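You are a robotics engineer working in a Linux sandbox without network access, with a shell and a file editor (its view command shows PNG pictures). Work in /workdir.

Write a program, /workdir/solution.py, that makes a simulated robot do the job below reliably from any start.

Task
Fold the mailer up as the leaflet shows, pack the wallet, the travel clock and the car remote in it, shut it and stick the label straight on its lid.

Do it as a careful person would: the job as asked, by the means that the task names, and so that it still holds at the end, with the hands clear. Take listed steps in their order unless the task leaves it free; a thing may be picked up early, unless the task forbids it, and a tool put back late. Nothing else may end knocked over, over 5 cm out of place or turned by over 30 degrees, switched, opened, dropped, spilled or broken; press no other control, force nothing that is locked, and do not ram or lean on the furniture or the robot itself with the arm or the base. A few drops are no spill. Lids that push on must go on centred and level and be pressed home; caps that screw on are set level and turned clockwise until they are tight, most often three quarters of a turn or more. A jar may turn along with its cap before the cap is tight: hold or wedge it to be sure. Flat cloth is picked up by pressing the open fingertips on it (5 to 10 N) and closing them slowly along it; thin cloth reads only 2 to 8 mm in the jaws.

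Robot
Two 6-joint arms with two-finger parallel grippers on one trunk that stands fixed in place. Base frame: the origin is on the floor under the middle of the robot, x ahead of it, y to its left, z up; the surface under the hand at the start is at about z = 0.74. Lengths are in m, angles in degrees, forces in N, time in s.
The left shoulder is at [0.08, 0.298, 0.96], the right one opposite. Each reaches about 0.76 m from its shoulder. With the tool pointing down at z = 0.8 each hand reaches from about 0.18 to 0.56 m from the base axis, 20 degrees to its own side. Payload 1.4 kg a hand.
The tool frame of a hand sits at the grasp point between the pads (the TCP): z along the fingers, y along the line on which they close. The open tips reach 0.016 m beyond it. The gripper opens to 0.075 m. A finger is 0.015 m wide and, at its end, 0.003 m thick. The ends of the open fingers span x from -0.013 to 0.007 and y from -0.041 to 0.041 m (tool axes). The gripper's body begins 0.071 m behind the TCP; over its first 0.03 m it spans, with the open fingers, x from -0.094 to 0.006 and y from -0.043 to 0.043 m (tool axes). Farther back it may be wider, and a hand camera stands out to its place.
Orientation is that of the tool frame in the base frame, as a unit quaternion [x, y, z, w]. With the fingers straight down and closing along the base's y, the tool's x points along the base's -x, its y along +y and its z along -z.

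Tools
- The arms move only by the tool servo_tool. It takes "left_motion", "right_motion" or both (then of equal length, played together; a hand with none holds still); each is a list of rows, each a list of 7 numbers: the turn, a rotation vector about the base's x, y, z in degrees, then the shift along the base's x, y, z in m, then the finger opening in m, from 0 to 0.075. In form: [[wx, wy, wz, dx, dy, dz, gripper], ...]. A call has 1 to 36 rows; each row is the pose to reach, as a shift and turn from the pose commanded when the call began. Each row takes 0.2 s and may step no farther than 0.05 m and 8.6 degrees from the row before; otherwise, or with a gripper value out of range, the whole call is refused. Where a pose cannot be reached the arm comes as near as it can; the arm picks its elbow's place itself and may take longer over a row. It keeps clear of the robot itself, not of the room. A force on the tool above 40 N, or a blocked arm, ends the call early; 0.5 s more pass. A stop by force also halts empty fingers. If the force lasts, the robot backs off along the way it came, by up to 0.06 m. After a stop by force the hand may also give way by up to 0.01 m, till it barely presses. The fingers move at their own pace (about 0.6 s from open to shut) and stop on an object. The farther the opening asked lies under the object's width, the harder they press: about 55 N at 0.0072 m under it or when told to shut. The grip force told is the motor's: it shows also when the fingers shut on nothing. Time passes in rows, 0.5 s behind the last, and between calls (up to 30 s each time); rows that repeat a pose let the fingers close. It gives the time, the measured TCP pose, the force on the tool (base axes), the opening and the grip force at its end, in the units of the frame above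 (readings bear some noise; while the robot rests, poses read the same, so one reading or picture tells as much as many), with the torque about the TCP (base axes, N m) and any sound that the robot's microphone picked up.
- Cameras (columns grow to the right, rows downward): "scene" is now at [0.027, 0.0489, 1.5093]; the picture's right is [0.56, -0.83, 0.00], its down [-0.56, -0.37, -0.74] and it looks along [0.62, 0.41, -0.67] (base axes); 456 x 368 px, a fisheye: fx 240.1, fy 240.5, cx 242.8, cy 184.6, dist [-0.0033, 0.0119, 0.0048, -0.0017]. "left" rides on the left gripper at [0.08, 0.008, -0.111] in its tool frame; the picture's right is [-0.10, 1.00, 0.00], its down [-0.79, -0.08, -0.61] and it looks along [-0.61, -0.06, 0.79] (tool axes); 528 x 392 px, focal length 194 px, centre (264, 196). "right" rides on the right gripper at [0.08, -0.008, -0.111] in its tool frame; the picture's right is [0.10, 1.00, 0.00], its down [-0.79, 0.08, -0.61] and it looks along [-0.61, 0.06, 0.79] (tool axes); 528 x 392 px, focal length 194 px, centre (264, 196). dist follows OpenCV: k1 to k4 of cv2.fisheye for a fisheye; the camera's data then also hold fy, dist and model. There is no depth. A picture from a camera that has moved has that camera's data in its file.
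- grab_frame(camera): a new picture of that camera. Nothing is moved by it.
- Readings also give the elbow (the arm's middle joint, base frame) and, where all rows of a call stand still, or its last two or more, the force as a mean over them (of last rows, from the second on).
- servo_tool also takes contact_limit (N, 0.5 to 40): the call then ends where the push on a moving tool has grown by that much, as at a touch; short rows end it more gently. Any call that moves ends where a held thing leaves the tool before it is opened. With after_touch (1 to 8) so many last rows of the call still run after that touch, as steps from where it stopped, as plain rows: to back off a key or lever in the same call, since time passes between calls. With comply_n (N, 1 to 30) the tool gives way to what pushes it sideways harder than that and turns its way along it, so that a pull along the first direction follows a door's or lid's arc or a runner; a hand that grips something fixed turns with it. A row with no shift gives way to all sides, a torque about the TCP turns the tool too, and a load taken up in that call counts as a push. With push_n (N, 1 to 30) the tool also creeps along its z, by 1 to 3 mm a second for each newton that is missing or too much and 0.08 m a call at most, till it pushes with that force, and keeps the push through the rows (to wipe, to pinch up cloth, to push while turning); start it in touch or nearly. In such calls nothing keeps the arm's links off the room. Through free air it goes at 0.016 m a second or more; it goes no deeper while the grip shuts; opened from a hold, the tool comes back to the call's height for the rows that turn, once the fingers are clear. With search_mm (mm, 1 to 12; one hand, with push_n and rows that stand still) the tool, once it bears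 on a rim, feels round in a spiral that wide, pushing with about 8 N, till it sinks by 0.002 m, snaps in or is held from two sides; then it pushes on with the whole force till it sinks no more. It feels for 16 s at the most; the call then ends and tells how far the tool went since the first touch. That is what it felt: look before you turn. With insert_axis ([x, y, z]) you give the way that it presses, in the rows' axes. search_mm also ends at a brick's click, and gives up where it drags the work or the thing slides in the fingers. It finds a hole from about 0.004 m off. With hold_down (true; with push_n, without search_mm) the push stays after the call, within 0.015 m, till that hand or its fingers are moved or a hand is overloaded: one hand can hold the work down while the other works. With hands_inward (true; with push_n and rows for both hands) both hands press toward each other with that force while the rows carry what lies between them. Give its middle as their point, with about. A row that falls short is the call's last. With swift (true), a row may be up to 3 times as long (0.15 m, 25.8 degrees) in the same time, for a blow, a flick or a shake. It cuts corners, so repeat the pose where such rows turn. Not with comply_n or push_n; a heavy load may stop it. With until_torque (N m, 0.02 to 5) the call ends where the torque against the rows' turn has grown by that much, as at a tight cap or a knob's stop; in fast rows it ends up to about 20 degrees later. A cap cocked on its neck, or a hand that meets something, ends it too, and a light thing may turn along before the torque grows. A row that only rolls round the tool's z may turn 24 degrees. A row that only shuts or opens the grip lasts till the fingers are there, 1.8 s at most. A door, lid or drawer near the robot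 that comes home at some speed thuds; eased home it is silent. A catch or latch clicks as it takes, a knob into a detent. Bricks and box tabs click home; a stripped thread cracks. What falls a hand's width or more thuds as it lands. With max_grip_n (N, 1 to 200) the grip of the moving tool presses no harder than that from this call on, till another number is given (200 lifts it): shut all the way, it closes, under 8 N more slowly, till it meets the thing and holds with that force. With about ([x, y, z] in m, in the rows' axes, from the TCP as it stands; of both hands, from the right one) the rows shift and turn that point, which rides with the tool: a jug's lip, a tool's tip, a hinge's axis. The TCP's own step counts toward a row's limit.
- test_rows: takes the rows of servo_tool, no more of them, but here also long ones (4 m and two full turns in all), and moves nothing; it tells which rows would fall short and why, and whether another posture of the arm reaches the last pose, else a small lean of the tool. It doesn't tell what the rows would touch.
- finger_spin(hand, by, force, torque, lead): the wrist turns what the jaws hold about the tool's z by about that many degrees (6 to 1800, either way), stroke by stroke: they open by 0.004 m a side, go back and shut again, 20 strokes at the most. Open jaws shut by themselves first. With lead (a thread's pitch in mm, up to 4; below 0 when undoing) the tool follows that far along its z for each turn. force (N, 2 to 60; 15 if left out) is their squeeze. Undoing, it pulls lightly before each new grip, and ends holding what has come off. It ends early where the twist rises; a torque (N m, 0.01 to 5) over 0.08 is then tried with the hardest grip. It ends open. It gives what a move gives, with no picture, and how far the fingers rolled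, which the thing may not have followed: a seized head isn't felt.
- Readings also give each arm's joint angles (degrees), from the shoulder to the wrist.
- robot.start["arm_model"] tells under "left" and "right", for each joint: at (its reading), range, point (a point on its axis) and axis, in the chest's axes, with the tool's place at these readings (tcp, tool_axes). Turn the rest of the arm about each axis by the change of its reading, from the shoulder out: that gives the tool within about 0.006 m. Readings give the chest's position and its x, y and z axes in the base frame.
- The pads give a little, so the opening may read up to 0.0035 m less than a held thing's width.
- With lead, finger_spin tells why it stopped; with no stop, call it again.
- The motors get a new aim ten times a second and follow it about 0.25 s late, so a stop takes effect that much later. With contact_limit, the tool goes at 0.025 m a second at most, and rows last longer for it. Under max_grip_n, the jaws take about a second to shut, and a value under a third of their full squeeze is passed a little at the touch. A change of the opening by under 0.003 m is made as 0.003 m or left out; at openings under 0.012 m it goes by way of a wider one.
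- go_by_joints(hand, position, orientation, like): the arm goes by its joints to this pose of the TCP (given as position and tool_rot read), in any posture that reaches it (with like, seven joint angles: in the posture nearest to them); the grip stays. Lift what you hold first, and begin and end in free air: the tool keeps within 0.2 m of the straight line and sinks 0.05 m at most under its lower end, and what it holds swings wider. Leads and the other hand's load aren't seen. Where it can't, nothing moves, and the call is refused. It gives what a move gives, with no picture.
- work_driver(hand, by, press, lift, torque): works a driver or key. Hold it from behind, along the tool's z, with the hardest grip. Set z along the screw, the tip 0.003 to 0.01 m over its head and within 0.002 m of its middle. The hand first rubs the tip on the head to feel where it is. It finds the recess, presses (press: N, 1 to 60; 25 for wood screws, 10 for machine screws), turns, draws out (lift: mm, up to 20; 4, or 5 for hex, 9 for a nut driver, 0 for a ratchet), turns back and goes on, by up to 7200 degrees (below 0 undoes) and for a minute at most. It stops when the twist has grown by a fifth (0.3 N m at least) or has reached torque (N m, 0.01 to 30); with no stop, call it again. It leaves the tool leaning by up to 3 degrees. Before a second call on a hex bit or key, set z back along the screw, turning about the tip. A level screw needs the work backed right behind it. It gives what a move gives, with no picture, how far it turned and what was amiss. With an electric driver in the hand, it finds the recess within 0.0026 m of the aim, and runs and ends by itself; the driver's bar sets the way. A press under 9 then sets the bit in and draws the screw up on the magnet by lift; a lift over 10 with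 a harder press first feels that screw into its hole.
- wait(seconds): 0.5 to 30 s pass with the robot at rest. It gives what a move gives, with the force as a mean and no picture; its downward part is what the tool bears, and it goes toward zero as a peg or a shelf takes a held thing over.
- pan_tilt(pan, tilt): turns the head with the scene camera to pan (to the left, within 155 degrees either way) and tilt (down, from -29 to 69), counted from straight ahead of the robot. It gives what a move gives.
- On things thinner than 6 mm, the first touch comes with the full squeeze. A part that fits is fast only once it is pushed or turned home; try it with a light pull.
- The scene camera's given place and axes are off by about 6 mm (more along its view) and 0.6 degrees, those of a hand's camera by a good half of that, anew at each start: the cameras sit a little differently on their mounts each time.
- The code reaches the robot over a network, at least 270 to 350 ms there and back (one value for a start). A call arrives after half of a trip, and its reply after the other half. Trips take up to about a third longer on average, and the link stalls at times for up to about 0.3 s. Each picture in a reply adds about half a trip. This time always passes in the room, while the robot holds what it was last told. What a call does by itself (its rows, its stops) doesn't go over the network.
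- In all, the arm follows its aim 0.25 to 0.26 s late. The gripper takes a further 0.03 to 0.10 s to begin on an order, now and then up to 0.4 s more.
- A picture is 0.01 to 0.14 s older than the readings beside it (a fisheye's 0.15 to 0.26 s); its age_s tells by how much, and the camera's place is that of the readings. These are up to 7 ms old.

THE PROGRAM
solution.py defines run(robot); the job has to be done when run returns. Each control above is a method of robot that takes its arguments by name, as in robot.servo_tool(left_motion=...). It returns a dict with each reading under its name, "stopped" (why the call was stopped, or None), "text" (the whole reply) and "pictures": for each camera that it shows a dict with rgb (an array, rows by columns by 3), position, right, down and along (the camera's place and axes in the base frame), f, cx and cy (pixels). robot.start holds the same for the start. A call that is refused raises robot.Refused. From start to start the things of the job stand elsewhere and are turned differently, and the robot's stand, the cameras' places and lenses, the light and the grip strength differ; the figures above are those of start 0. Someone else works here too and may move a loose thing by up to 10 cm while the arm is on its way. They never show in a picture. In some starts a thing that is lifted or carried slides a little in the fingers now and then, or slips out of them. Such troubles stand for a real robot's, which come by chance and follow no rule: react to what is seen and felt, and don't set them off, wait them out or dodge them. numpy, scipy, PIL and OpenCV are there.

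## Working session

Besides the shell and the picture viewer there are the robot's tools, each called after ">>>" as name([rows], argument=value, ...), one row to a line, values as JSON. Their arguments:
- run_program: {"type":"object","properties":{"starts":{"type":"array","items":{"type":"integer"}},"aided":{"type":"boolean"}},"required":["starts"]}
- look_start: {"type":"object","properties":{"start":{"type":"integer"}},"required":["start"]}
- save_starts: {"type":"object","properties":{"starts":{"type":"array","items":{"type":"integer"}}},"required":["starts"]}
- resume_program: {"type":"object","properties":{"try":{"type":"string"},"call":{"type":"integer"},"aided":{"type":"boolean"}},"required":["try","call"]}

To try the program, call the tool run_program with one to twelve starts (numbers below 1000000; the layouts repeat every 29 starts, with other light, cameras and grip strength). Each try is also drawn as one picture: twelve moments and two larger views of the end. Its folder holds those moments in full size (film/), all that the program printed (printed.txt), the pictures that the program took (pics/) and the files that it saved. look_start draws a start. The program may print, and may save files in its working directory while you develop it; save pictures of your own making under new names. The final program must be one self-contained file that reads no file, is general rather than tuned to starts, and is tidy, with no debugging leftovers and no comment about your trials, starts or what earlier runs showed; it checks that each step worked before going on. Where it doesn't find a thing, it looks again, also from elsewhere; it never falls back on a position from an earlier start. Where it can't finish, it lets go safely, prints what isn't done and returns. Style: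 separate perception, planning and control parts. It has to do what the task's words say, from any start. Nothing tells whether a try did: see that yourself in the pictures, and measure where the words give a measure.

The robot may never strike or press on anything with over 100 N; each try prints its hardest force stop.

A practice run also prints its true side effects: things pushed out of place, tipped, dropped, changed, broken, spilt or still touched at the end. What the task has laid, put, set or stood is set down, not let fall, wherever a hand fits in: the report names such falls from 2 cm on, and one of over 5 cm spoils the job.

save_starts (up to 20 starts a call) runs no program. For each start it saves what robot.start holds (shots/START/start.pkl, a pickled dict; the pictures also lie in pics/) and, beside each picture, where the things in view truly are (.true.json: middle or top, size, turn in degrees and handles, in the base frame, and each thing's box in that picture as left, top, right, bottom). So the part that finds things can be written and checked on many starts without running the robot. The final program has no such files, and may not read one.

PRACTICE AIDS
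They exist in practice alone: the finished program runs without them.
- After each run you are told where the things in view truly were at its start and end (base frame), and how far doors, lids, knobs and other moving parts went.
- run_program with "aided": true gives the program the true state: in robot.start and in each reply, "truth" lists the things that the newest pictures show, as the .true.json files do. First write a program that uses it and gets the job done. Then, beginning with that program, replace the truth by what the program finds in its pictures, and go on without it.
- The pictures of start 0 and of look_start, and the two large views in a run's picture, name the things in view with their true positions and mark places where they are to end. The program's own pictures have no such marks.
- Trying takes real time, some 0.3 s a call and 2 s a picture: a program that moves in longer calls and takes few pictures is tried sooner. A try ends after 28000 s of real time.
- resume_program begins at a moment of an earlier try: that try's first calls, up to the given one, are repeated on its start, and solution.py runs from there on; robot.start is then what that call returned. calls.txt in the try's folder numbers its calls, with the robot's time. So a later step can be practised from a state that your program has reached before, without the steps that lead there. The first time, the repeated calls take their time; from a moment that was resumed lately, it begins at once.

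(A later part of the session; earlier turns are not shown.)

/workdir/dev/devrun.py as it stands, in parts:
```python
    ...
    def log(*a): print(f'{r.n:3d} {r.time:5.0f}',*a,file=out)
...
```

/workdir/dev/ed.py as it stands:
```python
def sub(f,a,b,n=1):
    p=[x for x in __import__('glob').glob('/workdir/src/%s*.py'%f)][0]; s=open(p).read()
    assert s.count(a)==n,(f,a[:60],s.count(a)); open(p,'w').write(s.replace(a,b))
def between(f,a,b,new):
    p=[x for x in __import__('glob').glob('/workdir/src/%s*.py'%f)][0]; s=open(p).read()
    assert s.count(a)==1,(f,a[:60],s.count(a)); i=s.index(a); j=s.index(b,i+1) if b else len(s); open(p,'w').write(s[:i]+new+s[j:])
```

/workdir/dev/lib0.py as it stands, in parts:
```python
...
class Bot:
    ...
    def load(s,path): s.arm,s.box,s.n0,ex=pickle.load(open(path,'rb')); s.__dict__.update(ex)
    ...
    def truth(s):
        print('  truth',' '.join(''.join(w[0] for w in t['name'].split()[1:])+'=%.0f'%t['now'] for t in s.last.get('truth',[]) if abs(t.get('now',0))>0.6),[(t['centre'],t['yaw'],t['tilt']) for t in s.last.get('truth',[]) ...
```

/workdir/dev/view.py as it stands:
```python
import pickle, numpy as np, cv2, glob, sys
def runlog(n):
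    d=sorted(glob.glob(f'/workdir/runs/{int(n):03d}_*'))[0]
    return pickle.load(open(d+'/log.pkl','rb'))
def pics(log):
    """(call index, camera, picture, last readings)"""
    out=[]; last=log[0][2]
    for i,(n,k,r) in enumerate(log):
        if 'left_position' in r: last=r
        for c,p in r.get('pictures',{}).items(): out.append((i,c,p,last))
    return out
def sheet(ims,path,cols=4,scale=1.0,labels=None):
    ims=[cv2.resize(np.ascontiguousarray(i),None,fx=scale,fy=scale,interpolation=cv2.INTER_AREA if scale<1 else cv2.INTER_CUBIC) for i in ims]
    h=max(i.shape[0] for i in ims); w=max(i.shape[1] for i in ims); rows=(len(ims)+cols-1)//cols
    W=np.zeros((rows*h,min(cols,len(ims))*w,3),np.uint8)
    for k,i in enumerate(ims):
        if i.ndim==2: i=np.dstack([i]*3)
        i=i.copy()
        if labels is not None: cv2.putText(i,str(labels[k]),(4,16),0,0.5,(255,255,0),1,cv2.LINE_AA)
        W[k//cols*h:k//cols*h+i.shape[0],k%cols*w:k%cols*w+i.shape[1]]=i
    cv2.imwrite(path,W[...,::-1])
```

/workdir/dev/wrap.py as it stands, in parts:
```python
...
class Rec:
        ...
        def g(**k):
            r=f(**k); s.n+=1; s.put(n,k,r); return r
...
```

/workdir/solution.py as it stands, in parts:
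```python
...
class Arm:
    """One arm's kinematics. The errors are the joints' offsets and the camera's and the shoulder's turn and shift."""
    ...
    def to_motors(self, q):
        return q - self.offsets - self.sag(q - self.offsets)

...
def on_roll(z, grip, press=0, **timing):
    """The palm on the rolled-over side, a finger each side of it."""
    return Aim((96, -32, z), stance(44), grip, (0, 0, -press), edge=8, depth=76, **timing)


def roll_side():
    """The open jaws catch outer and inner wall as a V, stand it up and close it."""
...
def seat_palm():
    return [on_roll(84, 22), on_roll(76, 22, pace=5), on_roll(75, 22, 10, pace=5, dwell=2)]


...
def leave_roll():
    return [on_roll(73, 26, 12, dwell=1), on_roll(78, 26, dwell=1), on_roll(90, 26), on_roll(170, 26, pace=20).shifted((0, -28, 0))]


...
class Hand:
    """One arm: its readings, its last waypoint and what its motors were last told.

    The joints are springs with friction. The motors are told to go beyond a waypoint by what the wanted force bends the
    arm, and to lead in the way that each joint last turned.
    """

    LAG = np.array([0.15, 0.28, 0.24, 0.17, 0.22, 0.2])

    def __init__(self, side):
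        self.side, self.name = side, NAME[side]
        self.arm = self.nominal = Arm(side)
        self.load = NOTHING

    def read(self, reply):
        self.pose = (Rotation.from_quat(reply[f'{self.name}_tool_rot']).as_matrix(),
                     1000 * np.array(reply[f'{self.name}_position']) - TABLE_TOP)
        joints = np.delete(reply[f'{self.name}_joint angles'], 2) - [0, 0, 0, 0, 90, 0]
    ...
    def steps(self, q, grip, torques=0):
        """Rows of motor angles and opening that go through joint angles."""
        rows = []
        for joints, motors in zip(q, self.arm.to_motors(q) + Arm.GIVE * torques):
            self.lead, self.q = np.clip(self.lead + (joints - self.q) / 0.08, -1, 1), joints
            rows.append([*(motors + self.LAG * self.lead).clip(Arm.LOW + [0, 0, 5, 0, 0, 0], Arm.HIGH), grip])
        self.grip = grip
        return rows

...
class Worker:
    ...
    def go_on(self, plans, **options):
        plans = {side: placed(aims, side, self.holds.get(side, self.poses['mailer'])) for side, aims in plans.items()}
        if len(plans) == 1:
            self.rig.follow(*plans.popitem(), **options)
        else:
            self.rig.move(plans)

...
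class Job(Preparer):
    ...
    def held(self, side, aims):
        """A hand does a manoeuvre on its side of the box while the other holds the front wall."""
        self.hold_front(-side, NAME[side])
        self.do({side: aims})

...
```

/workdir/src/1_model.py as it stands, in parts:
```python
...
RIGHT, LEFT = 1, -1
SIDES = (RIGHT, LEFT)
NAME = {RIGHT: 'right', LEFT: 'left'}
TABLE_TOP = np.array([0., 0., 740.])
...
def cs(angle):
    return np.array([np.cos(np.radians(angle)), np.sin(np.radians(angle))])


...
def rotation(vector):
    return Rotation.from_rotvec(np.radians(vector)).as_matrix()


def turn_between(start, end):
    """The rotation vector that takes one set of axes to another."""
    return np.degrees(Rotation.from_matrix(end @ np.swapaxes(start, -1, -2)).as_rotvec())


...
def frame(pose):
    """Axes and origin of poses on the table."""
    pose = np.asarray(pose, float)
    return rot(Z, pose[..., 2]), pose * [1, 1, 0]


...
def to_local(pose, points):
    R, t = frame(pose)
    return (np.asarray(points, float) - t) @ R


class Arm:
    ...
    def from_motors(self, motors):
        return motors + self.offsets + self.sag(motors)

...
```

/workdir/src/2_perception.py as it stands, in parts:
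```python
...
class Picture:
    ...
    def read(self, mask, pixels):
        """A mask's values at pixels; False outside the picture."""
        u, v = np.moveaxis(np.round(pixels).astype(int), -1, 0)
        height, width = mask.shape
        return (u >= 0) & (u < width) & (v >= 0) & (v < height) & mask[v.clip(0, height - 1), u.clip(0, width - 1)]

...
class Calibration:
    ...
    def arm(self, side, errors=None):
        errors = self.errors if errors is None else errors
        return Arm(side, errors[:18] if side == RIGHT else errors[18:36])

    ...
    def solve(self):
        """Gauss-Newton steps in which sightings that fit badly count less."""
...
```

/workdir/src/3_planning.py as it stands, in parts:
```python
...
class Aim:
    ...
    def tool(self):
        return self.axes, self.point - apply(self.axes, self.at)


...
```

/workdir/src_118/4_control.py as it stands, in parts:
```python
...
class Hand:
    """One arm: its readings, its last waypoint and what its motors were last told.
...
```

```bash
cd /workdir/dev; cat > p2.py <<'E'
from ld import *
import os
out=[]
for d in sorted(sum((glob.glob(f'/workdir/runs/{a}') for a in sys.argv[1:]),[])):
    L=W.read(d+'/log.bin'); ks=sorted(glob.glob(d+'/ck*.pkl'),key=os.path.getmtime)
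    job=pickle.load(open(ks[-1],'rb'))[0] if ks else None
    pose=None; cur=None; prev=None
    for i,n,k,r in L:
        if n=='mark':
            if r['pose'] is not None: pose=r['got'][0]; folds=r['folds']
            continue
        if n=='servo_tool' and k.get('max_grip_n',200)<100:
            s='right' if 'right_motion' in k else 'left'; side=RIGHT if s=='right' else LEFT
            if cur is None: cur=1; print(os.path.basename(d),s,pose.round(),{a:round(b) for a,b in folds.items() if 'ear' in a or a in('front','back')})
            h=Hand(side); h.read(r); R,p=job.hands[side].arm.tool(job.hands[side].arm.from_motors(h.motors))
            F=np.array(r[s+'_contact_force'])@frame(pose)[0]*[side,1,1]; T={t['name']:t for t in r.get('truth',[])}
            a=[T.get(f'mailer {s} {x}',{}).get('now',np.nan) for x in('outer wall','wall top','inner wall')]; o,t,ii=a
            e=[T.get(f'mailer {s} {x}',{}).get('now',np.nan) for x in('front ear','back ear')]
            pl=to_local(pose,p+R@[8,0,-60])*[side,1,1]; Rl=frame(pose)[0].T@R
            print(f"   {i} {k['max_grip_n']:2d} w{h.width:4.1f} F",F.round(),'palm',pl.round(1),'y',(Rl[:,1]*[side,1,1]).round(2),'oti',np.round(a,1),'ears',np.round(e),'tab',([98,1.5]+72*cs(o)+6*cs(o+t)+73*cs(o+t+ii)).round(1),r.get('heard',''),(r['stopped'] or '')[30:60])
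        elif n=='grab_frame': cur=None
E
python p2.py 118_start7 118_start14 115_start8 118_start12 117_start22 | cut -c1-200
```

```text
115_start8 right [384.  33. 279.] {'right back ear': 85, 'back': 79, 'left back ear': -1, 'left front ear': -1, 'front': 90, 'right front ear': 84}
   257  6 w 8.8 F [-2.  1. 25.] palm [ 94.9 -39.7  61.8] y [-1.   -0.02  0.01] oti [ 90.1   nan 113. ] ears [90. 90.] tab [nan nan]  
   258  6 w13.7 F [-2.  0. 25.] palm [ 93.7 -39.5  61.9] y [-1.   -0.02  0.02] oti [ 89.6   nan 104. ] ears [89. 89.] tab [nan nan]  
   259  8 w11.7 F [-1. -0. 29.] palm [ 94.3 -40.7  58.7] y [-1.   -0.02  0.01] oti [ 90.    nan 107.3] ears [90. 90.] tab [nan nan]  
   260  8 w14.6 F [-2. -0. 28.] palm [ 93.1 -40.6  59. ] y [-1.   -0.02  0.02] oti [ 89.7   nan 106. ] ears [89. 89.] tab [nan nan]  
   261 11 w 8.6 F [-2. -0. 30.] palm [ 95.2 -41.1  58. ] y [-1.   -0.02  0.  ] oti [ 90.    nan 110.1] ears [90. 90.] tab [nan nan]  
   262 11 w 8.6 F [-3.  1. 31.] palm [ 95.2 -41.1  58. ] y [-1.   -0.02  0.  ] oti [ 90.    nan 110.1] ears [90. 90.] tab [nan nan]  
   263 11 w13.3 F [-3. -0. 29.] palm [ 93.2 -41.   58.3] y [-1.   -0.02  0.01] oti [ 89.7   nan 108.1] ears [89. 89.] tab [nan nan]  
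   264  7 w 8.8 F [-3.  1. 31.] palm [ 94.7 -41.2  57.8] y [-1.   -0.02  0.  ] oti [ 89.9   nan 108. ] ears [90. 89.] tab [nan nan]  
   265  7 w 8.8 F [-3.  1. 31.] palm [ 94.7 -41.2  57.8] y [-1.   -0.02  0.  ] oti [ 89.9   nan 107.8] ears [90. 89.] tab [nan nan]  
   266  7 w13.7 F [-4.  0. 28.] palm [ 93.5 -41.1  57.1] y [-1.   -0.02  0.01] oti [89.5  nan 98.7] ears [89. 90.] tab [nan nan] click 
115_start8 left [381. -21. 262.] {'right back ear': 89, 'back': 88, 'left back ear': 87, 'left front ear': 87, 'front': 90}
   321  6 w 9.2 F [-2. -4. 28.] palm [ 97.5 -39.7  63.1] y [1.   0.   0.02] oti [ 89.7   nan 101.1] ears [89. 89.] tab [nan nan]  
   322  6 w14.2 F [-1. -1. 27.] palm [ 95.7 -39.4  62.2] y [1.   0.   0.01] oti [89.6  nan 89.4] ears [89. 89.] tab [nan nan] click 
117_start22 right [409.  -6. -89.] {'front': 90, 'left front ear': -1, 'right front ear': 85, 'back': 80, 'left back ear': -1}
   248  6 w 8.7 F [ 0. -4. 31.] palm [100.5 -40.2  63.5] y [-1.   -0.01 -0.01] oti [ 90.1   nan 112.4] ears [90. 90.] tab [nan nan]  
   249  6 w13.7 F [ 0. -3. 31.] palm [ 98.8 -40.2  63.1] y [-1.   -0.01 -0.01] oti [ 89.6   nan 104.5] ears [89. 89.] tab [nan nan]  
   250  8 w12.5 F [ 0. -4. 35.] palm [ 98.8 -40.6  63. ] y [-1.   -0.01 -0.01] oti [ 89.7   nan 105.8] ears [89. 89.] tab [nan nan]  
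   251  8 w13.7 F [ 2. -5. 35.] palm [ 98.9 -40.5  62.7] y [-1.   -0.01 -0.01] oti [ 90.4   nan 105.9] ears [90. 92.] tab [nan nan]  
   252 11 w 8.7 F [ 0. -0. 36.] palm [100.  -40.3  62.6] y [-1.   -0.01 -0.02] oti [ 89.8   nan 105.8] ears [90. 89.] tab [nan nan]  
   253 11 w 8.7 F [ 0. -2. 36.] palm [100.1 -40.4  62.3] y [-1.   -0.01 -0.02] oti [ 89.8   nan 104.9] ears [89. 90.] tab [nan nan]  
   254 11 w14.1 F [ 0. -1. 35.] palm [ 98.7 -40.3  61.3] y [-1.   -0.   -0.01] oti [89.6  nan 96.1] ears [89. 90.] tab [nan nan] click 
117_start22 left [382.  15. -99.] {'front': 90, 'left front ear': 83, 'right back ear': 89, 'back': 88}
   320  6 w11.0 F [-0. -0. 28.] palm [ 94.4 -41.6  62.8] y [ 1.    0.02 -0.01] oti [ 90.2  69.4 108.6] ears [90. 90.] tab [89.8  2.6]  
   321  6 w13.7 F [-1. -2. 26.] palm [ 93.5 -41.7  62.5] y [ 1.    0.02 -0.01] oti [ 89.8  70.6 107.3] ears [90. 89.] tab [89.7  2.6]  
   322  8 w 9.1 F [-3. -3. 27.] palm [ 94.5 -41.8  61. ] y [ 1.    0.02 -0.  ] oti [89.7 82.4 97.9] ears [89. 89.] tab [92.4  1.3] click 
118_start12 right [382.  72. -80.] {'left front ear': -1, 'front': 90, 'right front ear': 86, 'back': 80, 'left back ear': -1}
   283  6 w 9.2 F [-1. -2. 28.] palm [ 97.4 -38.6  61.9] y [-1.   -0.01 -0.01] oti [ 89.7   nan 101.2] ears [89. 90.] tab [nan nan]  
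   284  6 w13.9 F [-1. -3. 28.] palm [ 95.7 -38.7  61. ] y [-1.   -0.   -0.01] oti [89.6  nan 94.4] ears [89. 90.] tab [nan nan] click 
118_start12 left [379.  -7. -99.] {'left front ear': 84, 'front': 90, 'back': 88, 'right back ear': 89, 'left back ear': 84}
   348  6 w 9.2 F [-1. -2. 28.] palm [ 97.  -38.9  64. ] y [1.   0.   0.02] oti [ 89.7   nan 101.7] ears [89. 89.] tab [nan nan]  
   349  6 w13.9 F [-1. -2. 27.] palm [ 95.6 -38.8  62.8] y [1.   0.   0.01] oti [89.6  nan 89.3] ears [89. 89.] tab [nan nan] click 
118_start14 right [377.  11. -82.] {'left back ear': -1, 'left front ear': -1, 'back': 79, 'front': 90, 'right front ear': 84}
   280  6 w13.9 F [ 2. -3. 28.] palm [ 97.7 -39.1  63.8] y [-1.   -0.01 -0.  ] oti [ 89.9   nan 103.6] ears [90. 90.] tab [nan nan]  
   281  6 w13.9 F [ 1. -4. 28.] palm [ 98.  -39.   63.8] y [-1.   -0.01 -0.  ] oti [ 89.9   nan 103.7] ears [90. 90.] tab [nan nan]  
   282  8 w12.9 F [ 2. -2. 33.] palm [ 97.7 -39.5  63.5] y [-1.   -0.01 -0.  ] oti [ 90.    nan 105.5] ears [90. 91.] tab [nan nan]  
   283  8 w13.9 F [ 2. -4. 33.] palm [ 98.1 -38.9  63.5] y [-1.   -0.01 -0.01] oti [ 90.2   nan 104.8] ears [90. 92.] tab [nan nan]  
   284 11 w10.0 F [ 2. -3. 35.] palm [ 98.4 -39.3  63.5] y [-1.   -0.01 -0.01] oti [ 90.2   nan 109.5] ears [90. 90.] tab [nan nan]  
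   285 11 w10.0 F [ 2. -4. 36.] palm [ 98.4 -39.3  63.5] y [-1.   -0.01 -0.01] oti [ 90.2   nan 109.5] ears [90. 90.] tab [nan nan]  
   286 11 w14.1 F [ 2. -2. 33.] palm [ 98.  -38.8  63.3] y [-1.   -0.01 -0.01] oti [ 89.9   nan 108.3] ears [90. 89.] tab [nan nan]  
   287  7 w 8.8 F [ 0. -2. 34.] palm [ 99.7 -38.2  63.3] y [-1.   -0.01 -0.02] oti [ 89.9   nan 107.6] ears [90. 90.] tab [nan nan]  
   288  7 w 8.8 F [-0. -2. 35.] palm [ 99.8 -38.4  62.9] y [-1.   -0.01 -0.02] oti [ 89.9   nan 107.3] ears [90. 89.] tab [nan nan]  
   289  7 w13.9 F [-0. -2. 32.] palm [ 97.9 -38.4  61.9] y [-1.   -0.   -0.01] oti [89.6  nan 97.4] ears [89. 90.] tab [nan nan] click 
118_start14 left [380. -44. -99.] {'left back ear': 84, 'left front ear': 94, 'right back ear': 89, 'back': 88, 'front': 90}
   353  6 w 9.2 F [-1. -3. 28.] palm [ 97.1 -39.9  61.2] y [1.   0.01 0.01] oti [89.6  nan 90.2] ears [89. 89.] tab [nan nan] click 
118_start7 right [367. 129. -81.] {'left front ear': -1, 'left back ear': -1, 'front': 90, 'back': 79, 'right front ear': 85}
   260  6 w 8.8 F [-1. -3. 28.] palm [ 95.2 -41.   60.1] y [-1.   -0.01 -0.01] oti [ 90.3   nan 118. ] ears [90. 90.] tab [nan nan]  
   261  6 w14.0 F [-1. -3. 27.] palm [ 93.6 -41.4  59.1] y [-1.   -0.01 -0.01] oti [ 89.6   nan 103.8] ears [89. 89.] tab [nan nan]  
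   262  8 w12.0 F [-4. -1. 29.] palm [ 93.9 -41.5  58.9] y [-1.   -0.01  0.  ] oti [ 89.7   nan 106.5] ears [89. 89.] tab [nan nan]  
   263  8 w15.2 F [-0. -3. 28.] palm [ 93.6 -41.8  58.8] y [-1.   -0.02  0.01] oti [ 89.7   nan 105.6] ears [89. 89.] tab [nan nan]  
   264 11 w 8.8 F [-1. -2. 34.] palm [ 95.3 -42.3  57.8] y [-1.   -0.02 -0.  ] oti [ 90.    nan 109.4] ears [90. 90.] tab [nan nan]  
   265 11 w 8.8 F [-1. -1. 33.] palm [ 95.3 -42.3  57.8] y [-1.   -0.02 -0.  ] oti [ 90.    nan 109.3] ears [90. 90.] tab [nan nan]  
   266 11 w13.6 F [-2. -2. 32.] palm [ 93.4 -42.3  57.9] y [-1.   -0.02  0.01] oti [ 89.7   nan 108.1] ears [89. 89.] tab [nan nan]  
   267  7 w 8.8 F [ 1. -1.  4.] palm [ 92.4 -35.2  70.9] y [-1.   -0.01  0.01] oti [ 90.    nan 108.5] ears [90. 90.] tab [nan nan]  : the arm was blocked; the com
118_start7 right [366. 131. -82.] {'left front ear': -1, 'left back ear': -1, 'front': 90, 'back': 78, 'right front ear': 85}
   287  6 w13.2 F [ 1. -3. 29.] palm [ 96.8 -42.4  59.5] y [-1.   -0.03 -0.  ] oti [ 90.2  69.8 105.9] ears [90. 91.] tab [86.9  2.7]  
   288  6 w14.4 F [ 1. -2. 28.] palm [ 96.6 -42.3  59.3] y [-1.   -0.02 -0.01] oti [ 90.1  70.  105.7] ears [90. 91.] tab [86.9  2.7]  
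   289  8 w 8.4 F [-0. -2. 31.] palm [ 97.4 -42.9  58.7] y [-1.   -0.02 -0.01] oti [ 90.   68.8 111.3] ears [90. 90.] tab [92.5  2.7]  
   290  8 w13.6 F [-1. -1. 31.] palm [ 95.6 -42.8  58.5] y [-1.   -0.02 -0.  ] oti [ 89.6  70.9 104.5] ears [89. 90.] tab [86.5  2.8]  
   291 11 w10.8 F [ 2. -2.  6.] palm [ 93.3 -35.4  70.8] y [-1.   -0.01  0.01] oti [ 90.1  69.  109.1] ears [90. 91.] tab [90.   2.7]  : the arm was blocked; the com
118_start7 right [365. 133. -82.] {'left front ear': -1, 'left back ear': -1, 'front': 90, 'back': 77, 'right front ear': 86}
   314  6 w13.6 F [ 2. -3. 30.] palm [ 96.7 -42.5  59.2] y [-1.   -0.03 -0.  ] oti [ 90.1  70.1 105. ] ears [90. 91.] tab [86.1  2.8]  
   315  6 w17.2 F [ 1. -3. 29.] palm [ 95.3 -42.4  58.8] y [-1.   -0.03  0.  ] oti [90.1 73.7 97.7] ears [90. 92.] tab [81.3  3. ]  
   316  8 w16.4 F [-0.  0. 30.] palm [ 95.4 -42.8  58.3] y [-1.   -0.03  0.  ] oti [90.2 72.6 99.8] ears [90. 92.] tab [82.6  2.9]  
   317  8 w16.4 F [ 0. -1. 31.] palm [ 95.4 -42.8  58.3] y [-1.   -0.03  0.  ] oti [90.1 72.6 99.9] ears [90. 92.] tab [82.7  2.9]  
   318 11 w14.4 F [ 2. -0.  6.] palm [ 92.8 -35.9  70.6] y [-1.   -0.02  0.02] oti [ 90.1  70.7 103.2] ears [90. 92.] tab [84.6  2.9]  : the arm was blocked; the com
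118_start7 right [363. 134. -82.] {'left front ear': -1, 'left back ear': -1, 'front': 90, 'back': 75, 'right front ear': 86}
   363  6 w16.8 F [ 3. -4. 29.] palm [ 96.1 -41.7  59. ] y [-1.   -0.04  0.01] oti [90.4 72.7 99.4] ears [91. 92.] tab [82.2  2.9]  
   364  6 w16.4 F [ 3. -3. 28.] palm [ 96.1 -41.7  59. ] y [-1.   -0.04  0.01] oti [90.4 72.5 99.8] ears [91. 92.] tab [82.5  2.9]  
   365  8 w14.4 F [ 1. -1. 30.] palm [ 96.2 -42.4  58.4] y [-1.   -0.03  0.01] oti [ 90.2  70.9 103.3] ears [90. 91.] tab [84.9  2.8]  
   366  8 w14.4 F [ 0.  0. 31.] palm [ 96.2 -42.4  58.4] y [-1.   -0.03  0.01] oti [ 90.2  70.9 103.3] ears [90. 91.] tab [84.9  2.8]  
   367 11 w12.0 F [ 1. -1.  8.] palm [ 93.9 -34.9  70.9] y [-1.   -0.02  0.03] oti [ 90.3  68.7 107.9] ears [90. 90.] tab [88.1  2.8]  : the arm was blocked; the com
118_start7 right [365. 134. -82.] {'left front ear': -1, 'left back ear': -1, 'front': 90, 'back': 74, 'right front ear': 86}
   390  6 w17.2 F [ 1. -1. 28.] palm [ 95.5 -42.8  58.9] y [-1.   -0.03  0.  ] oti [90.1 74.3 97.2] ears [90. 90.] tab [81.4  2.9]  
   391  6 w17.2 F [-1. -1. 29.] palm [ 95.5 -42.8  58.8] y [-1.   -0.03  0.  ] oti [90.  74.3 97.3] ears [90. 90.] tab [81.6  2.9]  
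   392  8 w16.8 F [ 2. -2. 30.] palm [ 95.1 -43.5  58.1] y [-1.   -0.03  0.  ] oti [90.2 73.4 98.5] ears [90. 90.] tab [82.   2.9]  
   393  8 w16.8 F [ 1. -4. 32.] palm [ 95.1 -43.5  58.1] y [-1.   -0.03  0.  ] oti [90.2 73.4 98.5] ears [90. 90.] tab [82.   2.9]  
   394 11 w14.0 F [ 1. -0.  7.] palm [ 93.1 -36.2  70.9] y [-1.   -0.02  0.02] oti [ 90.3  69.9 104.4] ears [90. 90.] tab [85.1  2.9]  : the arm was blocked; the com
118_start7 right [365. 135. -82.] {'left front ear': -1, 'left back ear': -1, 'front': 90, 'back': 73, 'right front ear': 86}
   417  6 w17.6 F [ 1. -2. 29.] palm [ 94.9 -43.1  58.9] y [-1.   -0.03  0.  ] oti [89.7 75.7 95.3] ears [89. 89.] tab [80.8  3. ]  
   418  6 w17.6 F [ 1. -2. 28.] palm [ 95.  -43.1  58.9] y [-1.   -0.03  0.  ] oti [89.7 75.7 95.4] ears [89. 89.] tab [80.9  3. ]  
   419  8 w17.6 F [ 1. -1. 32.] palm [ 94.6 -43.6  58.2] y [-1.   -0.03  0.  ] oti [89.7 75.4 95.9] ears [89. 89.] tab [81.2  2.9]  
   420  8 w17.6 F [ 0. -2. 31.] palm [ 94.6 -43.6  58.2] y [-1.   -0.03  0.01] oti [89.7 75.4 95.9] ears [89. 89.] tab [81.2  2.9]  
   421 11 w16.0 F [ 1. -1.  7.] palm [ 92.2 -36.3  70.7] y [-1.   -0.02  0.02] oti [ 90.   72.2 100.7] ears [90. 90.] tab [83.3  2.9]  : the arm was blocked; the com
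```

```bash
cd /workdir/dev; cat > p3.py <<'E'
from ld import *
import os
for d in sorted(sum((glob.glob(f'/workdir/runs/{a}') for a in sys.argv[1:]),[])):
    L=W.read(d+'/log.bin'); cur=None
    for i,n,k,r in L:
        if n=='mark':
            if r['pose'] is not None: folds=r['folds']
            continue
        if n=='servo_tool' and k.get('max_grip_n',200)<100:
            s='right' if 'right_motion' in k else 'left'
            if cur is None: cur=1; print('\n',os.path.basename(d)[4:].replace('start',''),s[0],'ba',round(folds.get('back',-1)),end=' ')
            T={t['name']:t for t in r.get('truth',[])}; g=lambda x:T.get('mailer '+x,{}).get('now',np.nan)
            print(f"[w{1000*r[s+'_width']:.1f} F{r[s+'_contact_force'][2]:.0f} i{g(s+' inner wall'):.0f} b{g('back wall'):.0f}{'*' if 'click' in str(r.get('heard','')) else ''}]",end='')
        elif n=='grab_frame': cur=None
E
python p3.py '115_*' '117_*' '118_*' | sort -k2,2 -s| cut -c1-250
```

```text
 0 l ba 88 [w9.3 F27 i95 b89*]
 11 l ba 88 [w8.5 F30 i119 b88][w14.1 F30 i103 b88][w12.8 F34 i105 b88][w13.6 F34 i105 b88][w9.1 F34 i90 b89*][w9.1 F34 i90 b89]
 18 l ba 88 [w8.6 F27 i119 bnan][w13.7 F26 i105 bnan][w9.0 F27 i101 bnan][w14.0 F25 i89 bnan*]
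 24 l ba 88 [w11.6 F29 i108 b88][w14.5 F28 i106 b88][w8.7 F33 i107 b88][w13.6 F31 i89 b89*]
 6 l ba 88 [w8.7 F27 i111 bnan][w14.1 F26 i104 bnan][w12.5 F33 i106 bnan][w16.0 F30 i105 bnan][w9.1 F31 i90 bnan*][w9.1 F31 i90 bnan]
 8 l ba 88 [w9.2 F28 i101 b88][w14.2 F27 i89 b89*]
 10 l ba 88 [w8.6 F28 i119 b88][w13.4 F29 i104 b88][w9.8 F32 i109 b88][w13.4 F32 i109 b88][w8.6 F34 i107 b88][w8.6 F33 i106 b88][w13.7 F33 i88 b89*]
 13 l ba 88 [w8.6 F28 i118 b88][w13.3 F27 i104 b88][w11.7 F30 i107 b88][w14.4 F28 i106 b88][w9.9 F34 i110 b88][w9.4 F30 i91 b89*]
 16 l ba 88 [w9.1 F28 i110 b88][w13.9 F28 i108 b88][w9.2 F28 i96 b89*]
 20 l ba 88 [w9.0 F28 i118 b88][w13.9 F28 i104 b88][w12.4 F30 i106 b88][w13.3 F29 i106 b88][w9.3 F31 i93 b89*][w9.3 F31 i92 b89]
 22 l ba 88 [w11.0 F28 i109 bnan][w13.7 F26 i107 bnan][w9.1 F27 i98 bnan*]
 27 l ba 88 [w9.2 F30 i105 b88][w14.0 F30 i89 b89*]
 3 l ba 88 [w12.0 F34 i107 b88][w14.9 F33 i106 b88][w8.9 F34 i98 b89*]
 5 l ba 88 [w8.8 F28 i110 b88][w13.7 F28 i108 b88][w8.6 F30 i110 b88][w13.3 F28 i108 b88][w8.8 F30 i100 b88*][w8.8 F30 i100 b88]
 1 l ba 88 [w9.4 F30 i90 b89*]
 12 l ba 88 [w9.2 F28 i102 b88][w13.9 F27 i89 b89*]
 14 l ba 88 [w9.2 F28 i90 b89*]
 15 l ba 88 [w8.6 F31 i108 b88][w13.5 F28 i89 b89*]
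 17 l ba 88 [w8.6 F28 i107 b88][w13.4 F27 i89 b89*]
 19 l ba 88 [w10.3 F30 i109 b88][w14.4 F28 i108 b88][w10.1 F34 i110 b88][w13.9 F34 i108 b88][w9.1 F35 i90 b89*][w9.1 F35 i90 b89]
 2 l ba 88 [w10.8 F30 i109 b88][w13.6 F29 i107 b88][w8.6 F32 i109 b88][w13.4 F32 i108 b88][w8.8 F34 i104 b88][w8.8 F35 i103 b88][w13.9 F34 i88 b89*]
 4 l ba 88 [w13.7 F31 i104 b88][w13.4 F31 i104 b88][w9.2 F30 i92 b89*]
 9 l ba 88 [w8.4 F30 i119 b88][w13.8 F29 i108 b88][w9.2 F29 i95 b89*]
 0 r ba 80 [w9.3 F26 i101 b80][w14.3 F26 i96 b80*]
 11 r ba 80 [w9.1 F28 i104 b80][w14.1 F26 i96 b80*]
 18 r ba 80 [w9.0 F30 i105 b80][w14.0 F28 i96 b80*]
 24 r ba 80 [w8.5 F28 i112 b80][w13.4 F28 i104 b80][w9.2 F29 i103 b80][w13.9 F29 i96 b81*]
 6 r ba 80 [w9.1 F27 i111 b80][w14.1 F28 i108 b80][w9.1 F29 i104 b80][w14.1 F27 i96 b80*]
 8 r ba 79 [w8.8 F25 i113 b79][w13.7 F25 i104 b79][w11.7 F29 i107 b79][w14.6 F28 i106 b79][w8.6 F30 i110 b79][w8.6 F31 i110 b79][w13.3 F29 i108 b79][w8.8 F31 i108 b79][w8.8 F31 i108 b79][w13.7 F28 i99 b80*]
 10 r ba 79 [w8.9 F28 i110 b79][w13.7 F27 i108 b79][w8.9 F31 i109 b79][w13.9 F29 i99 b79*]
 13 r ba 79 [w10.1 F32 i110 b79][w14.0 F31 i108 b79][w9.2 F31 i103 b80][w14.4 F30 i96 b80*]
 16 r ba 79 [w9.2 F31 i103 b80][w14.3 F30 i96 b80*]
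 20 r ba 79 [w11.5 F28 i107 b79][w14.6 F28 i106 b79][w9.3 F29 i102 b80][w14.3 F27 i97 b80*]
 22 r ba 80 [w8.7 F31 i112 b79][w13.7 F31 i104 b79][w12.5 F35 i106 b79][w13.7 F35 i106 b79][w8.7 F36 i106 b80][w8.7 F36 i105 b80][w14.1 F35 i96 b80*]
 27 r ba 79 [w12.8 F28 i106 b79][w14.0 F29 i105 b79][w10.8 F33 i108 b79][w14.0 F31 i107 b79][w9.2 F32 i103 b80][w9.2 F33 i102 b80][w14.0 F34 i95 b81*]
 3 r ba 80 [w11.3 F31 i108 b80][w14.4 F30 i107 b80][w8.9 F33 i106 b80][w13.7 F31 i96 b81*]
 5 r ba 79 [w8.8 F30 i109 b79][w13.9 F28 i99 b79][w8.8 F32 i99 b81*]
 1 r ba 79 [w8.6 F28 i110 b79][w13.7 F28 i108 b79][w9.0 F30 i108 b79][w13.7 F29 i98 b80*]
 12 r ba 80 [w9.2 F28 i101 b80][w13.9 F28 i94 b81*]
 14 r ba 79 [w13.9 F28 i104 b79][w13.9 F28 i104 b79][w12.9 F33 i106 b79][w13.9 F33 i105 b79][w10.0 F35 i110 b79][w10.0 F36 i110 b79][w14.1 F33 i108 b79][w8.8 F34 i108 b79][w8.8 F35 i107 b79][w13.9 F32 i97 b80*]
 15 r ba 79 [w8.9 F27 i112 b79][w13.8 F27 i104 b79][w11.1 F31 i108 b79][w14.0 F32 i107 b79][w9.2 F32 i104 b79][w9.2 F33 i103 b80][w14.3 F31 i96 b80*]
 17 r ba 78 [w8.6 F27 i118 b78][w13.4 F27 i105 b78][w9.0 F28 i109 b79][w14.1 F27 i100 b79][w9.2 F30 i93 b88*][w9.2 F29 i92 b88]
 19 r ba 79 [w8.6 F30 i117 b79][w13.7 F29 i104 b79][w9.1 F30 i109 b79][w13.9 F29 i101 b79][w9.4 F31 i95 b81*][w9.4 F32 i94 b82]
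 2 r ba 79 [w10.6 F30 i109 b79][w13.6 F28 i108 b79][w9.2 F31 i102 b79][w14.3 F30 i97 b80*]
 4 r ba 79 [w11.3 F30 i108 b79][w14.4 F29 i107 b79][w10.9 F34 i109 b79][w14.7 F34 i108 b79][w9.2 F34 i102 b80][w9.2 F34 i102 b80][w14.3 F32 i94 b81*]
 7 r ba 79 [w8.8 F28 i118 b79][w14.0 F27 i104 b79][w12.0 F29 i106 b79][w15.2 F28 i106 b79][w8.8 F34 i109 b79][w8.8 F33 i109 b79][w13.6 F32 i108 b79][w8.8 F4 i108 b79]
 7 r ba 78 [w13.2 F29 i106 b78][w14.4 F28 i106 b78][w8.4 F31 i111 b78][w13.6 F31 i104 b78][w10.8 F6 i109 b78]
 7 r ba 77 [w13.6 F30 i105 b76][w17.2 F29 i98 b77][w16.4 F30 i100 b77][w16.4 F31 i100 b77][w14.4 F6 i103 b77]
 7 r ba 75 [w16.8 F29 i99 b75][w16.4 F28 i100 b75][w14.4 F30 i103 b75][w14.4 F31 i103 b75][w12.0 F8 i108 b75]
 7 r ba 74 [w17.2 F28 i97 b74][w17.2 F29 i97 b74][w16.8 F30 i98 b74][w16.8 F32 i98 b74][w14.0 F7 i104 b74]
 7 r ba 73 [w17.6 F29 i95 b73][w17.6 F28 i95 b73][w17.6 F32 i96 b73][w17.6 F31 i96 b73][w16.0 F7 i101 b73]
 9 r ba 79 [w8.6 F32 i108 b79][w13.6 F29 i98 b80*]
```

```bash
cd /workdir/dev; cat > p4.py <<'E'
from ld import *
import os
rows=[]
for d in sorted(sum((glob.glob(f'/workdir/runs/{a}') for a in sys.argv[1:]),[])):
    L=W.read(d+'/log.bin'); H={s:Hand(s) for s in SIDES}; sent={}
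    for i,n,k,r in L:
        if n=='mark' or 'left_position' not in r: continue
        if n=='start':
            for s,h in H.items(): h.read(r); sent[s]=h.pose
            continue
        before={s:h.pose for s,h in H.items()}
        for h in H.values(): h.read(r)
        if n=='go_by_joints':
            s=RIGHT if k['hand']=='right' else LEFT; sent[s]=(Rotation.from_quat(k['orientation']).as_matrix(),1000*np.array(k['position'])-TABLE_TOP)
        if n=='servo_tool':
            for s in SIDES:
                m=k.get(NAME[s]+'_motion')
                if m is None: continue
                m=np.array(m); sent[s]=(rotation(m[-1,:3])@sent[s][0],sent[s][1]+1000*m[-1,3:6])
                if k.get('max_grip_n',200)<100:
                    at=before[s] if r['stopped'] else H[s].pose
                    dq=H[s].nominal.solve(*sent[s])-H[s].nominal.solve(*at)
                    rows.append((np.linalg.norm(sent[s][1]-at[1]),os.path.basename(d),i,np.linalg.norm(turn_between(at[0],sent[s][0])),dq.round(1),bool(r['stopped']),r[NAME[s]+'_contact_force'][2]))
            if r['stopped']: sent={s:h.pose for s,h in H.items()}
for r in sorted(rows,key=lambda r:-r[0])[:32]: print(round(r[0]),*r[1:3],round(r[3]),*r[4:])
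print(np.percentile([r[0] for r in rows],[0,25,50,75]))
E
python p4.py '115_*' '117_*' '118_*'
```

```text
172 118_start7 267 28 [-0.6 10.3  5.9 11.5 -3.1 -0.8] True 3.6
168 118_start7 266 27 [-0.6  9.9  5.7 11.2 -2.9 -0.8] False 32.4
166 118_start7 264 27 [-0.5 10.   5.6 11.1 -3.1 -0.2] False 33.6
166 118_start7 265 27 [-0.5 10.   5.6 11.1 -3.1 -0.2] False 32.9
166 118_start7 421 27 [-0.4 10.2  5.7 10.5 -2.2 -0.4] True 7.4
166 118_start7 394 26 [-0.4 10.2  5.8 10.3 -2.1 -0.2] True 7.2
166 118_start7 318 27 [-0.4 10.1  5.7 10.5 -2.5 -0.2] True 5.8
166 118_start7 367 26 [-0.1 10.2  5.7 10.4 -1.7 -0. ] True 8.1
165 118_start7 291 27 [-0.5 10.1  5.8 10.2 -3.1 -0.7] True 6.4
163 118_start17 265 27 [-0.5  8.7  5.6 12.8 -2.7 -0.7] False 29.6
163 118_start17 266 28 [-0.5  8.7  5.5 13.  -2.5 -0.5] False 29.1
159 118_start2 322 27 [ 0.3  9.5  5.4 12.2  3.3 -0.3] False 33.5
159 118_start2 323 27 [ 0.3  9.4  5.4 12.2  3.3 -0.3] False 34.6
159 118_start2 324 27 [ 0.4  9.1  5.4 12.7  3.1  0. ] False 33.7
158 117_start10 360 27 [ 0.4  9.   5.5 12.2  3.1 -0.2] False 33.2
158 117_start10 358 26 [ 0.1  9.4  5.4 11.7  2.8 -0.6] False 34.4
158 117_start10 359 26 [ 0.1  9.4  5.4 11.7  2.8 -0.6] False 33.4
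156 118_start15 322 27 [-0.3  8.8  5.2 12.7 -2.8 -0.4] False 31.3
155 118_start15 320 26 [-0.2  8.9  5.4 12.  -2.8  0. ] False 32.4
155 118_start15 321 26 [-0.2  8.9  5.4 12.  -2.8  0. ] False 33.1
155 118_start19 245 27 [-0.4  8.8  5.4 12.2 -3.1 -0.4] False 31.0
155 118_start19 246 27 [-0.4  8.8  5.2 12.4 -3.  -0.4] False 32.0
154 118_start7 263 25 [-0.5  9.2  4.8 10.9 -2.5 -0.9] False 28.4
154 115_start8 266 28 [-0.5  8.   4.9 14.4 -2.1 -0.7] False 28.4
153 118_start7 262 25 [-0.6  9.   5.3 10.2 -3.  -0.8] False 28.6
153 115_start8 264 27 [-0.4  8.1  5.1 13.6 -2.3 -0.5] False 30.7
153 115_start8 265 27 [-0.4  8.1  5.1 13.6 -2.3 -0.5] False 30.7
152 118_start4 261 27 [-0.2  8.9  4.8 13.2 -2.7 -0. ] False 32.3
151 118_start7 420 24 [-0.4  9.2  5.1  9.6 -1.8 -0.4] False 31.4
151 118_start7 419 24 [-0.5  9.2  5.2  9.5 -1.9 -0.4] False 31.8
151 118_start7 393 24 [-0.4  9.2  5.2  9.5 -1.7 -0.2] False 32.0
151 118_start7 392 24 [-0.4  9.2  5.2  9.5 -1.7 -0.2] False 30.5
[111.65 122.65 133.48 145.96]
```

```bash
cd /workdir; cat dev/mk.sh; python - <<'E'
exec(open('/workdir/dev/ed.py').read())
sub(4,"""        rows = []
        for joints, motors in zip(q, self.arm.to_motors(q) + Arm.GIVE * torques):
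""","""        rows, give = [], Arm.GIVE * torques
        give /= np.maximum(1, np.abs(give[..., 1:2]) / self.MOST_GIVE)
        for joints, motors in zip(q, self.arm.to_motors(q) + give):
""")
sub(4,"""0.22, 0.2])
""","""0.22, 0.2])
    MOST_GIVE = 10.3                        # of the shoulder, beyond which the arm counts as blocked
""")
E
cat > /tmp/x1.py <<'E'
def exp(job,r,log):
    side=RIGHT
    def st(tag): 
        g=lambda x:r.truth.get('mailer '+x,{}).get('now',np.nan); s=NAME[side]
        log(tag,f"w{job.hands[side].width:.1f} G{r.last[s+'_gripper_force']} F{r.last[s+'_contact_force'][2]:.0f} i{g(s+' inner wall'):.1f} b{g('back wall'):.1f}",job.rig.clicks)
    job.held(side, roll_side() + seat_palm()); st('seated')
    for low,sq,hi,ease in ((18,9,30,3),(18,12,32,2),(20,15,33,1)):
        job.go_on({side:[on_roll(73,14,low,dwell=2)]}); st('low')
        job.go_on({side:[on_roll(73,0,low,dwell=9)]},max_grip_n=sq); st(f'squeeze {sq}')
        job.go_on({side:[on_roll(73,0,hi,dwell=5)]},max_grip_n=sq); st('high')
        job.go_on({side:[on_roll(73,0,hi,dwell=8)]},max_grip_n=ease); st(f'ease {ease}')
        job.go_on({side:[on_roll(73,14,hi,dwell=8)]},max_grip_n=ease); st('open')
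    job.go_on({side: leave_roll()})
E
ls runs/118_start7/*.pkl | tr '\n' ' '; dev/mk.sh "aid=False,ck='/workdir/runs/118_start7/cl255.pkl',upto=0,after=exp" /tmp/x1.py; tail -3 solution.py
```

```text
#!/bin/bash
# dev build: mk.sh "devrun arguments" [extra file]
cd /workdir
{ cat src/[0-9]*.py; echo; echo "import sys,time,pickle; sys.path.insert(0,'/workdir/dev'); import wrap as W; np.set_printoptions(suppress=True,precision=2,linewidth=400); cv2.setNumThreads(1)"
  echo "import types; _m=types.ModuleType('sol'); _m.__dict__.update(globals()); sys.modules['sol']=_m"
  echo "for _v in list(globals().values()):"; echo "    if isinstance(_v,type) and _v.__module__==__name__: _v.__module__='sol'"
  cat dev/devrun.py; [ -n "$2" ] && cat $2; echo "def run(robot): devrun(robot,$1)"; } > solution.py
python -m py_compile solution.py
runs/118_start7/ck0.pkl runs/118_start7/ck1.pkl runs/118_start7/ck2.pkl runs/118_start7/ck3.pkl runs/118_start7/ck4.pkl runs/118_start7/ck5.pkl runs/118_start7/ck6.pkl runs/118_start7/cl101.pkl runs/118_start7/cl112.pkl runs/118_start7/cl120.pkl runs/118_start7/cl136.pkl runs/118_start7/cl151.pkl runs/118_start7/cl161.pkl runs/118_start7/cl170.pkl runs/118_start7/cl182.pkl runs/118_start7/cl187.pkl runs/118_start7/cl195.pkl runs/118_start7/cl204.pkl runs/118_start7/cl209.pkl runs/118_start7/cl214.pkl runs/118_start7/cl226.pkl runs/118_start7/cl231.pkl runs/118_start7/cl237.pkl runs/118_start7/cl248.pkl runs/118_start7/cl255.pkl runs/118_start7/cl276.pkl runs/118_start7/cl282.pkl runs/118_start7/cl300.pkl runs/118_start7/cl309.pkl runs/118_start7/cl327.pkl runs/118_start7/cl330.pkl runs/118_start7/cl338.pkl runs/118_start7/cl347.pkl runs/118_start7/cl352.pkl runs/118_start7/cl358.pkl runs/118_start7/cl376.pkl runs/118_start7/cl385.pkl runs/118_start7/cl403.pkl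 runs/118_start7/cl412.pkl runs/118_start7/cl71.pkl runs/118_start7/cl82.pkl runs/118_start7/cl90.pkl         job.go_on({side:[on_roll(73,14,hi,dwell=8)]},max_grip_n=ease); st('open')
    job.go_on({side: leave_roll()})
def run(robot): devrun(robot,aid=False,ck='/workdir/runs/118_start7/cl255.pkl',upto=0,after=exp)
```

>>> resume_program(try="118_start7", call=255, aided=true)

```text
start 7: the program ran to its end; ended at 781 s after 26 calls; force stops 0; side effects: none; picture: runs/119_start7/film.png
truly, at the start (base frame, m): mailer middle [0.26, 0.121, 0.741], turned -111.0 degrees; wallet middle [0.243, 0.495, 0.748], turned 13.0 degrees; mailer inside top [0.264, 0.119, 0.743], turned -111.0 degrees; travel clock middle [0.438, 0.455, 0.748], turned -3.0 degrees; car remote middle [0.379, -0.253, 0.748], turned 9.0 degrees; label middle [0.514, -0.169, 0.815], turned -53.0 degrees; mailer left outer wall middle [0.309, 0.246, 0.741], turned to -0.0 degrees (shut 90.0, open 0.0); mailer left wall top middle [0.323, 0.282, 0.741], turned to -0.0 degrees (shut 90.0, open 0.0); mailer left front ear middle [0.225, 0.259, 0.741], turned to -0.0 degrees (shut 90.0, open 0.0); mailer left inner wall middle [0.336, 0.317, 0.741], turned to -0.0 degrees (shut 90.0, open 0.0); mailer left back ear middle [0.38, 0.199, 0.741], turned to 0.0 degrees (shut 90.0, open 0.0); mailer front wall middle [0.181, 0.151, 0.741], turned to -0.0 degrees (shut 90.0, open 0.0); mailer back wall middle [0.339, 0.09, 0.741], turned to -0.0 degrees (shut 90.0, open 0.0); mailer left lid wing middle [0.456, 0.166, 0.741], turned to 0.0 degrees (shut 90.0, open 0.0); mailer lid middle [0.416, 0.06, 0.741], turned to -0.0 degrees (shut 90.0, open 0.0); mailer right front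 ear middle [0.14, 0.042, 0.741], turned to -0.0 degrees (shut 90.0, open 0.0)
truly, at the end (base frame, m): mailer middle [0.379, 0.133, 0.742], turned -81.0 degrees; wallet middle [0.243, 0.495, 0.748], turned 13.0 degrees; mailer inside top [0.382, 0.133, 0.743], turned -81.0 degrees; travel clock middle [0.438, 0.455, 0.748], turned -3.0 degrees; car remote middle [0.379, -0.253, 0.748], turned 9.0 degrees; label middle [0.514, -0.169, 0.815], turned -53.0 degrees; mailer left inner wall middle [0.348, 0.327, 0.77], turned to 53.4 degrees (shut 90.0, open 0.0); mailer left lid wing middle [0.409, 0.252, 0.859], turned to 0.0 degrees (shut 90.0, open 0.0); mailer left wall top middle [0.351, 0.304, 0.742], turned to 1.1 degrees (shut 90.0, open 0.0); mailer left front ear middle [0.311, 0.24, 0.775], turned to -1.0 degrees (shut 90.0, open 0.0); mailer left outer wall middle [0.357, 0.265, 0.742], turned to -0.0 degrees (shut 90.0, open 0.0); mailer left back ear middle [0.41, 0.256, 0.775], turned to -1.2 degrees (shut 90.0, open 0.0); mailer tuck flap middle [0.422, 0.14, 0.939], turned to 0.2 degrees (shut 90.0, open 0.0); mailer lid middle [0.426, 0.14, 0.86], turned to 5.0 degrees (shut 90.0, open 0.0)
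truly, parts that move: mailer left outer wall turns from 90 (shut) to 0 (open) degrees: -0 at the start, -0.4 to 4.1 on the way, -0 at the end; mailer left wall top turns from 90 (shut) to 0 (open) degrees: -0 at the start, -0 to 14.8 on the way, 1.1 at the end; mailer left front ear turns from 90 (shut) to 0 (open) degrees: -0 at the start, -14.5 to 0.1 on the way, -1 at the end; mailer left inner wall turns from 90 (shut) to 0 (open) degrees: -0 at the start, -0 to 86.8 on the way, 53.4 at the end; mailer left back ear turns from 90 (shut) to 0 (open) degrees: 0 at the start, -1.3 to 0.1 on the way, -1.2 at the end; mailer front wall turns from 90 (shut) to 0 (open) degrees: -0 at the start, -0 to 143.4 on the way, 89.7 at the end; mailer back wall turns from 90 (shut) to 0 (open) degrees: -0 at the start, -0 to 90.2 on the way, 88.1 at the end; mailer left lid wing turns from 90 (shut) to 0 (open) degrees: 0 at the start, 0 to 0 on the way, 0 at the end
OK 781
```

```bash
cd /workdir; cat runs/119_start7/dev.txt | cut -c1-200
```

```text
259   717 seated w21.6 G0.4 F8 i125.3 b79.0 0
260   719 low w14.8 G0.0 F16 i114.1 b79.0 0
261   722 squeeze 9 w9.2 G9.2 F17 i112.2 b79.0 0
262   725 high w9.2 G9.8 F27 i109.2 b79.0 0
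263   727 ease 3 w8.4 G36.4 F28 i109.2 b79.1 0
264   730 open w13.2 G0.0 F27 i108.3 b79.1 0
265   732 low w13.6 G0.2 F17 i108.7 b79.1 0
266   735 squeeze 12 w8.8 G20.4 F16 i110.2 b79.1 0
267   738 high w8.8 G19.8 F30 i109.4 b79.1 0
268   741 ease 2 w8.8 G19.8 F31 i109.2 b79.2 0
269   744 open w13.6 G0.0 F31 i108.2 b79.2 0
270   746 low w13.6 G0.0 F19 i108.4 b79.2 0
271   749 squeeze 15 w8.8 G18.7 F18 i107.4 b79.3 0
272   752 high w8.8 G19.6 F31 i107.1 b79.4 0
273   755 ease 1 w8.8 G19.0 F31 i105.7 b79.5 0
274   758    NOTE heard click
274   758 open w13.6 G0.1 F28 i98.5 b79.9 1
275   763 > back_off
279   767 end fr=90 lfe=-1 ri=98 rw=0 li=5 rfe=89 rt=82 ro=90 rbe=89 lw=0 [319.4  86.1  75. ] 28 tilt 0 [0.815, 0.816]
281   781 END OK
```

```bash
cd /workdir; cat > /tmp/x1.py <<'E'
def exp(job,r,log):
    side=RIGHT
    def st(tag): 
        g=lambda x:r.truth.get('mailer '+x,{}).get('now',np.nan); s=NAME[side]
        log(tag,f"w{job.hands[side].width:.1f} G{r.last[s+'_gripper_force']} F{r.last[s+'_contact_force'][2]:.0f} i{g(s+' inner wall'):.1f} b{g('back wall'):.1f}",job.rig.clicks)
    job.held(side, roll_side() + seat_palm()); st('seated')
    for low,w,hi in ((14,9.5,30),(14,9,30),(14,8.5,30),(14,8,30),(14,7,30)):
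        job.go_on({side:[on_roll(73,14,low,dwell=2)]}); st('low')
        job.go_on({side:[on_roll(73,w,low,dwell=4)]}); st(f'squeeze {w}')
        job.go_on({side:[on_roll(73,w,hi,dwell=6)]}); st('high')
        job.go_on({side:[on_roll(73,14,hi,dwell=6)]}); st('open')
        if job.rig.clicks: break
    job.go_on({side: leave_roll()})
E
dev/mk.sh "aid=False,ck='/workdir/runs/118_start7/cl255.pkl',upto=0,after=exp" /tmp/x1.py
```

```text
(no output)
```

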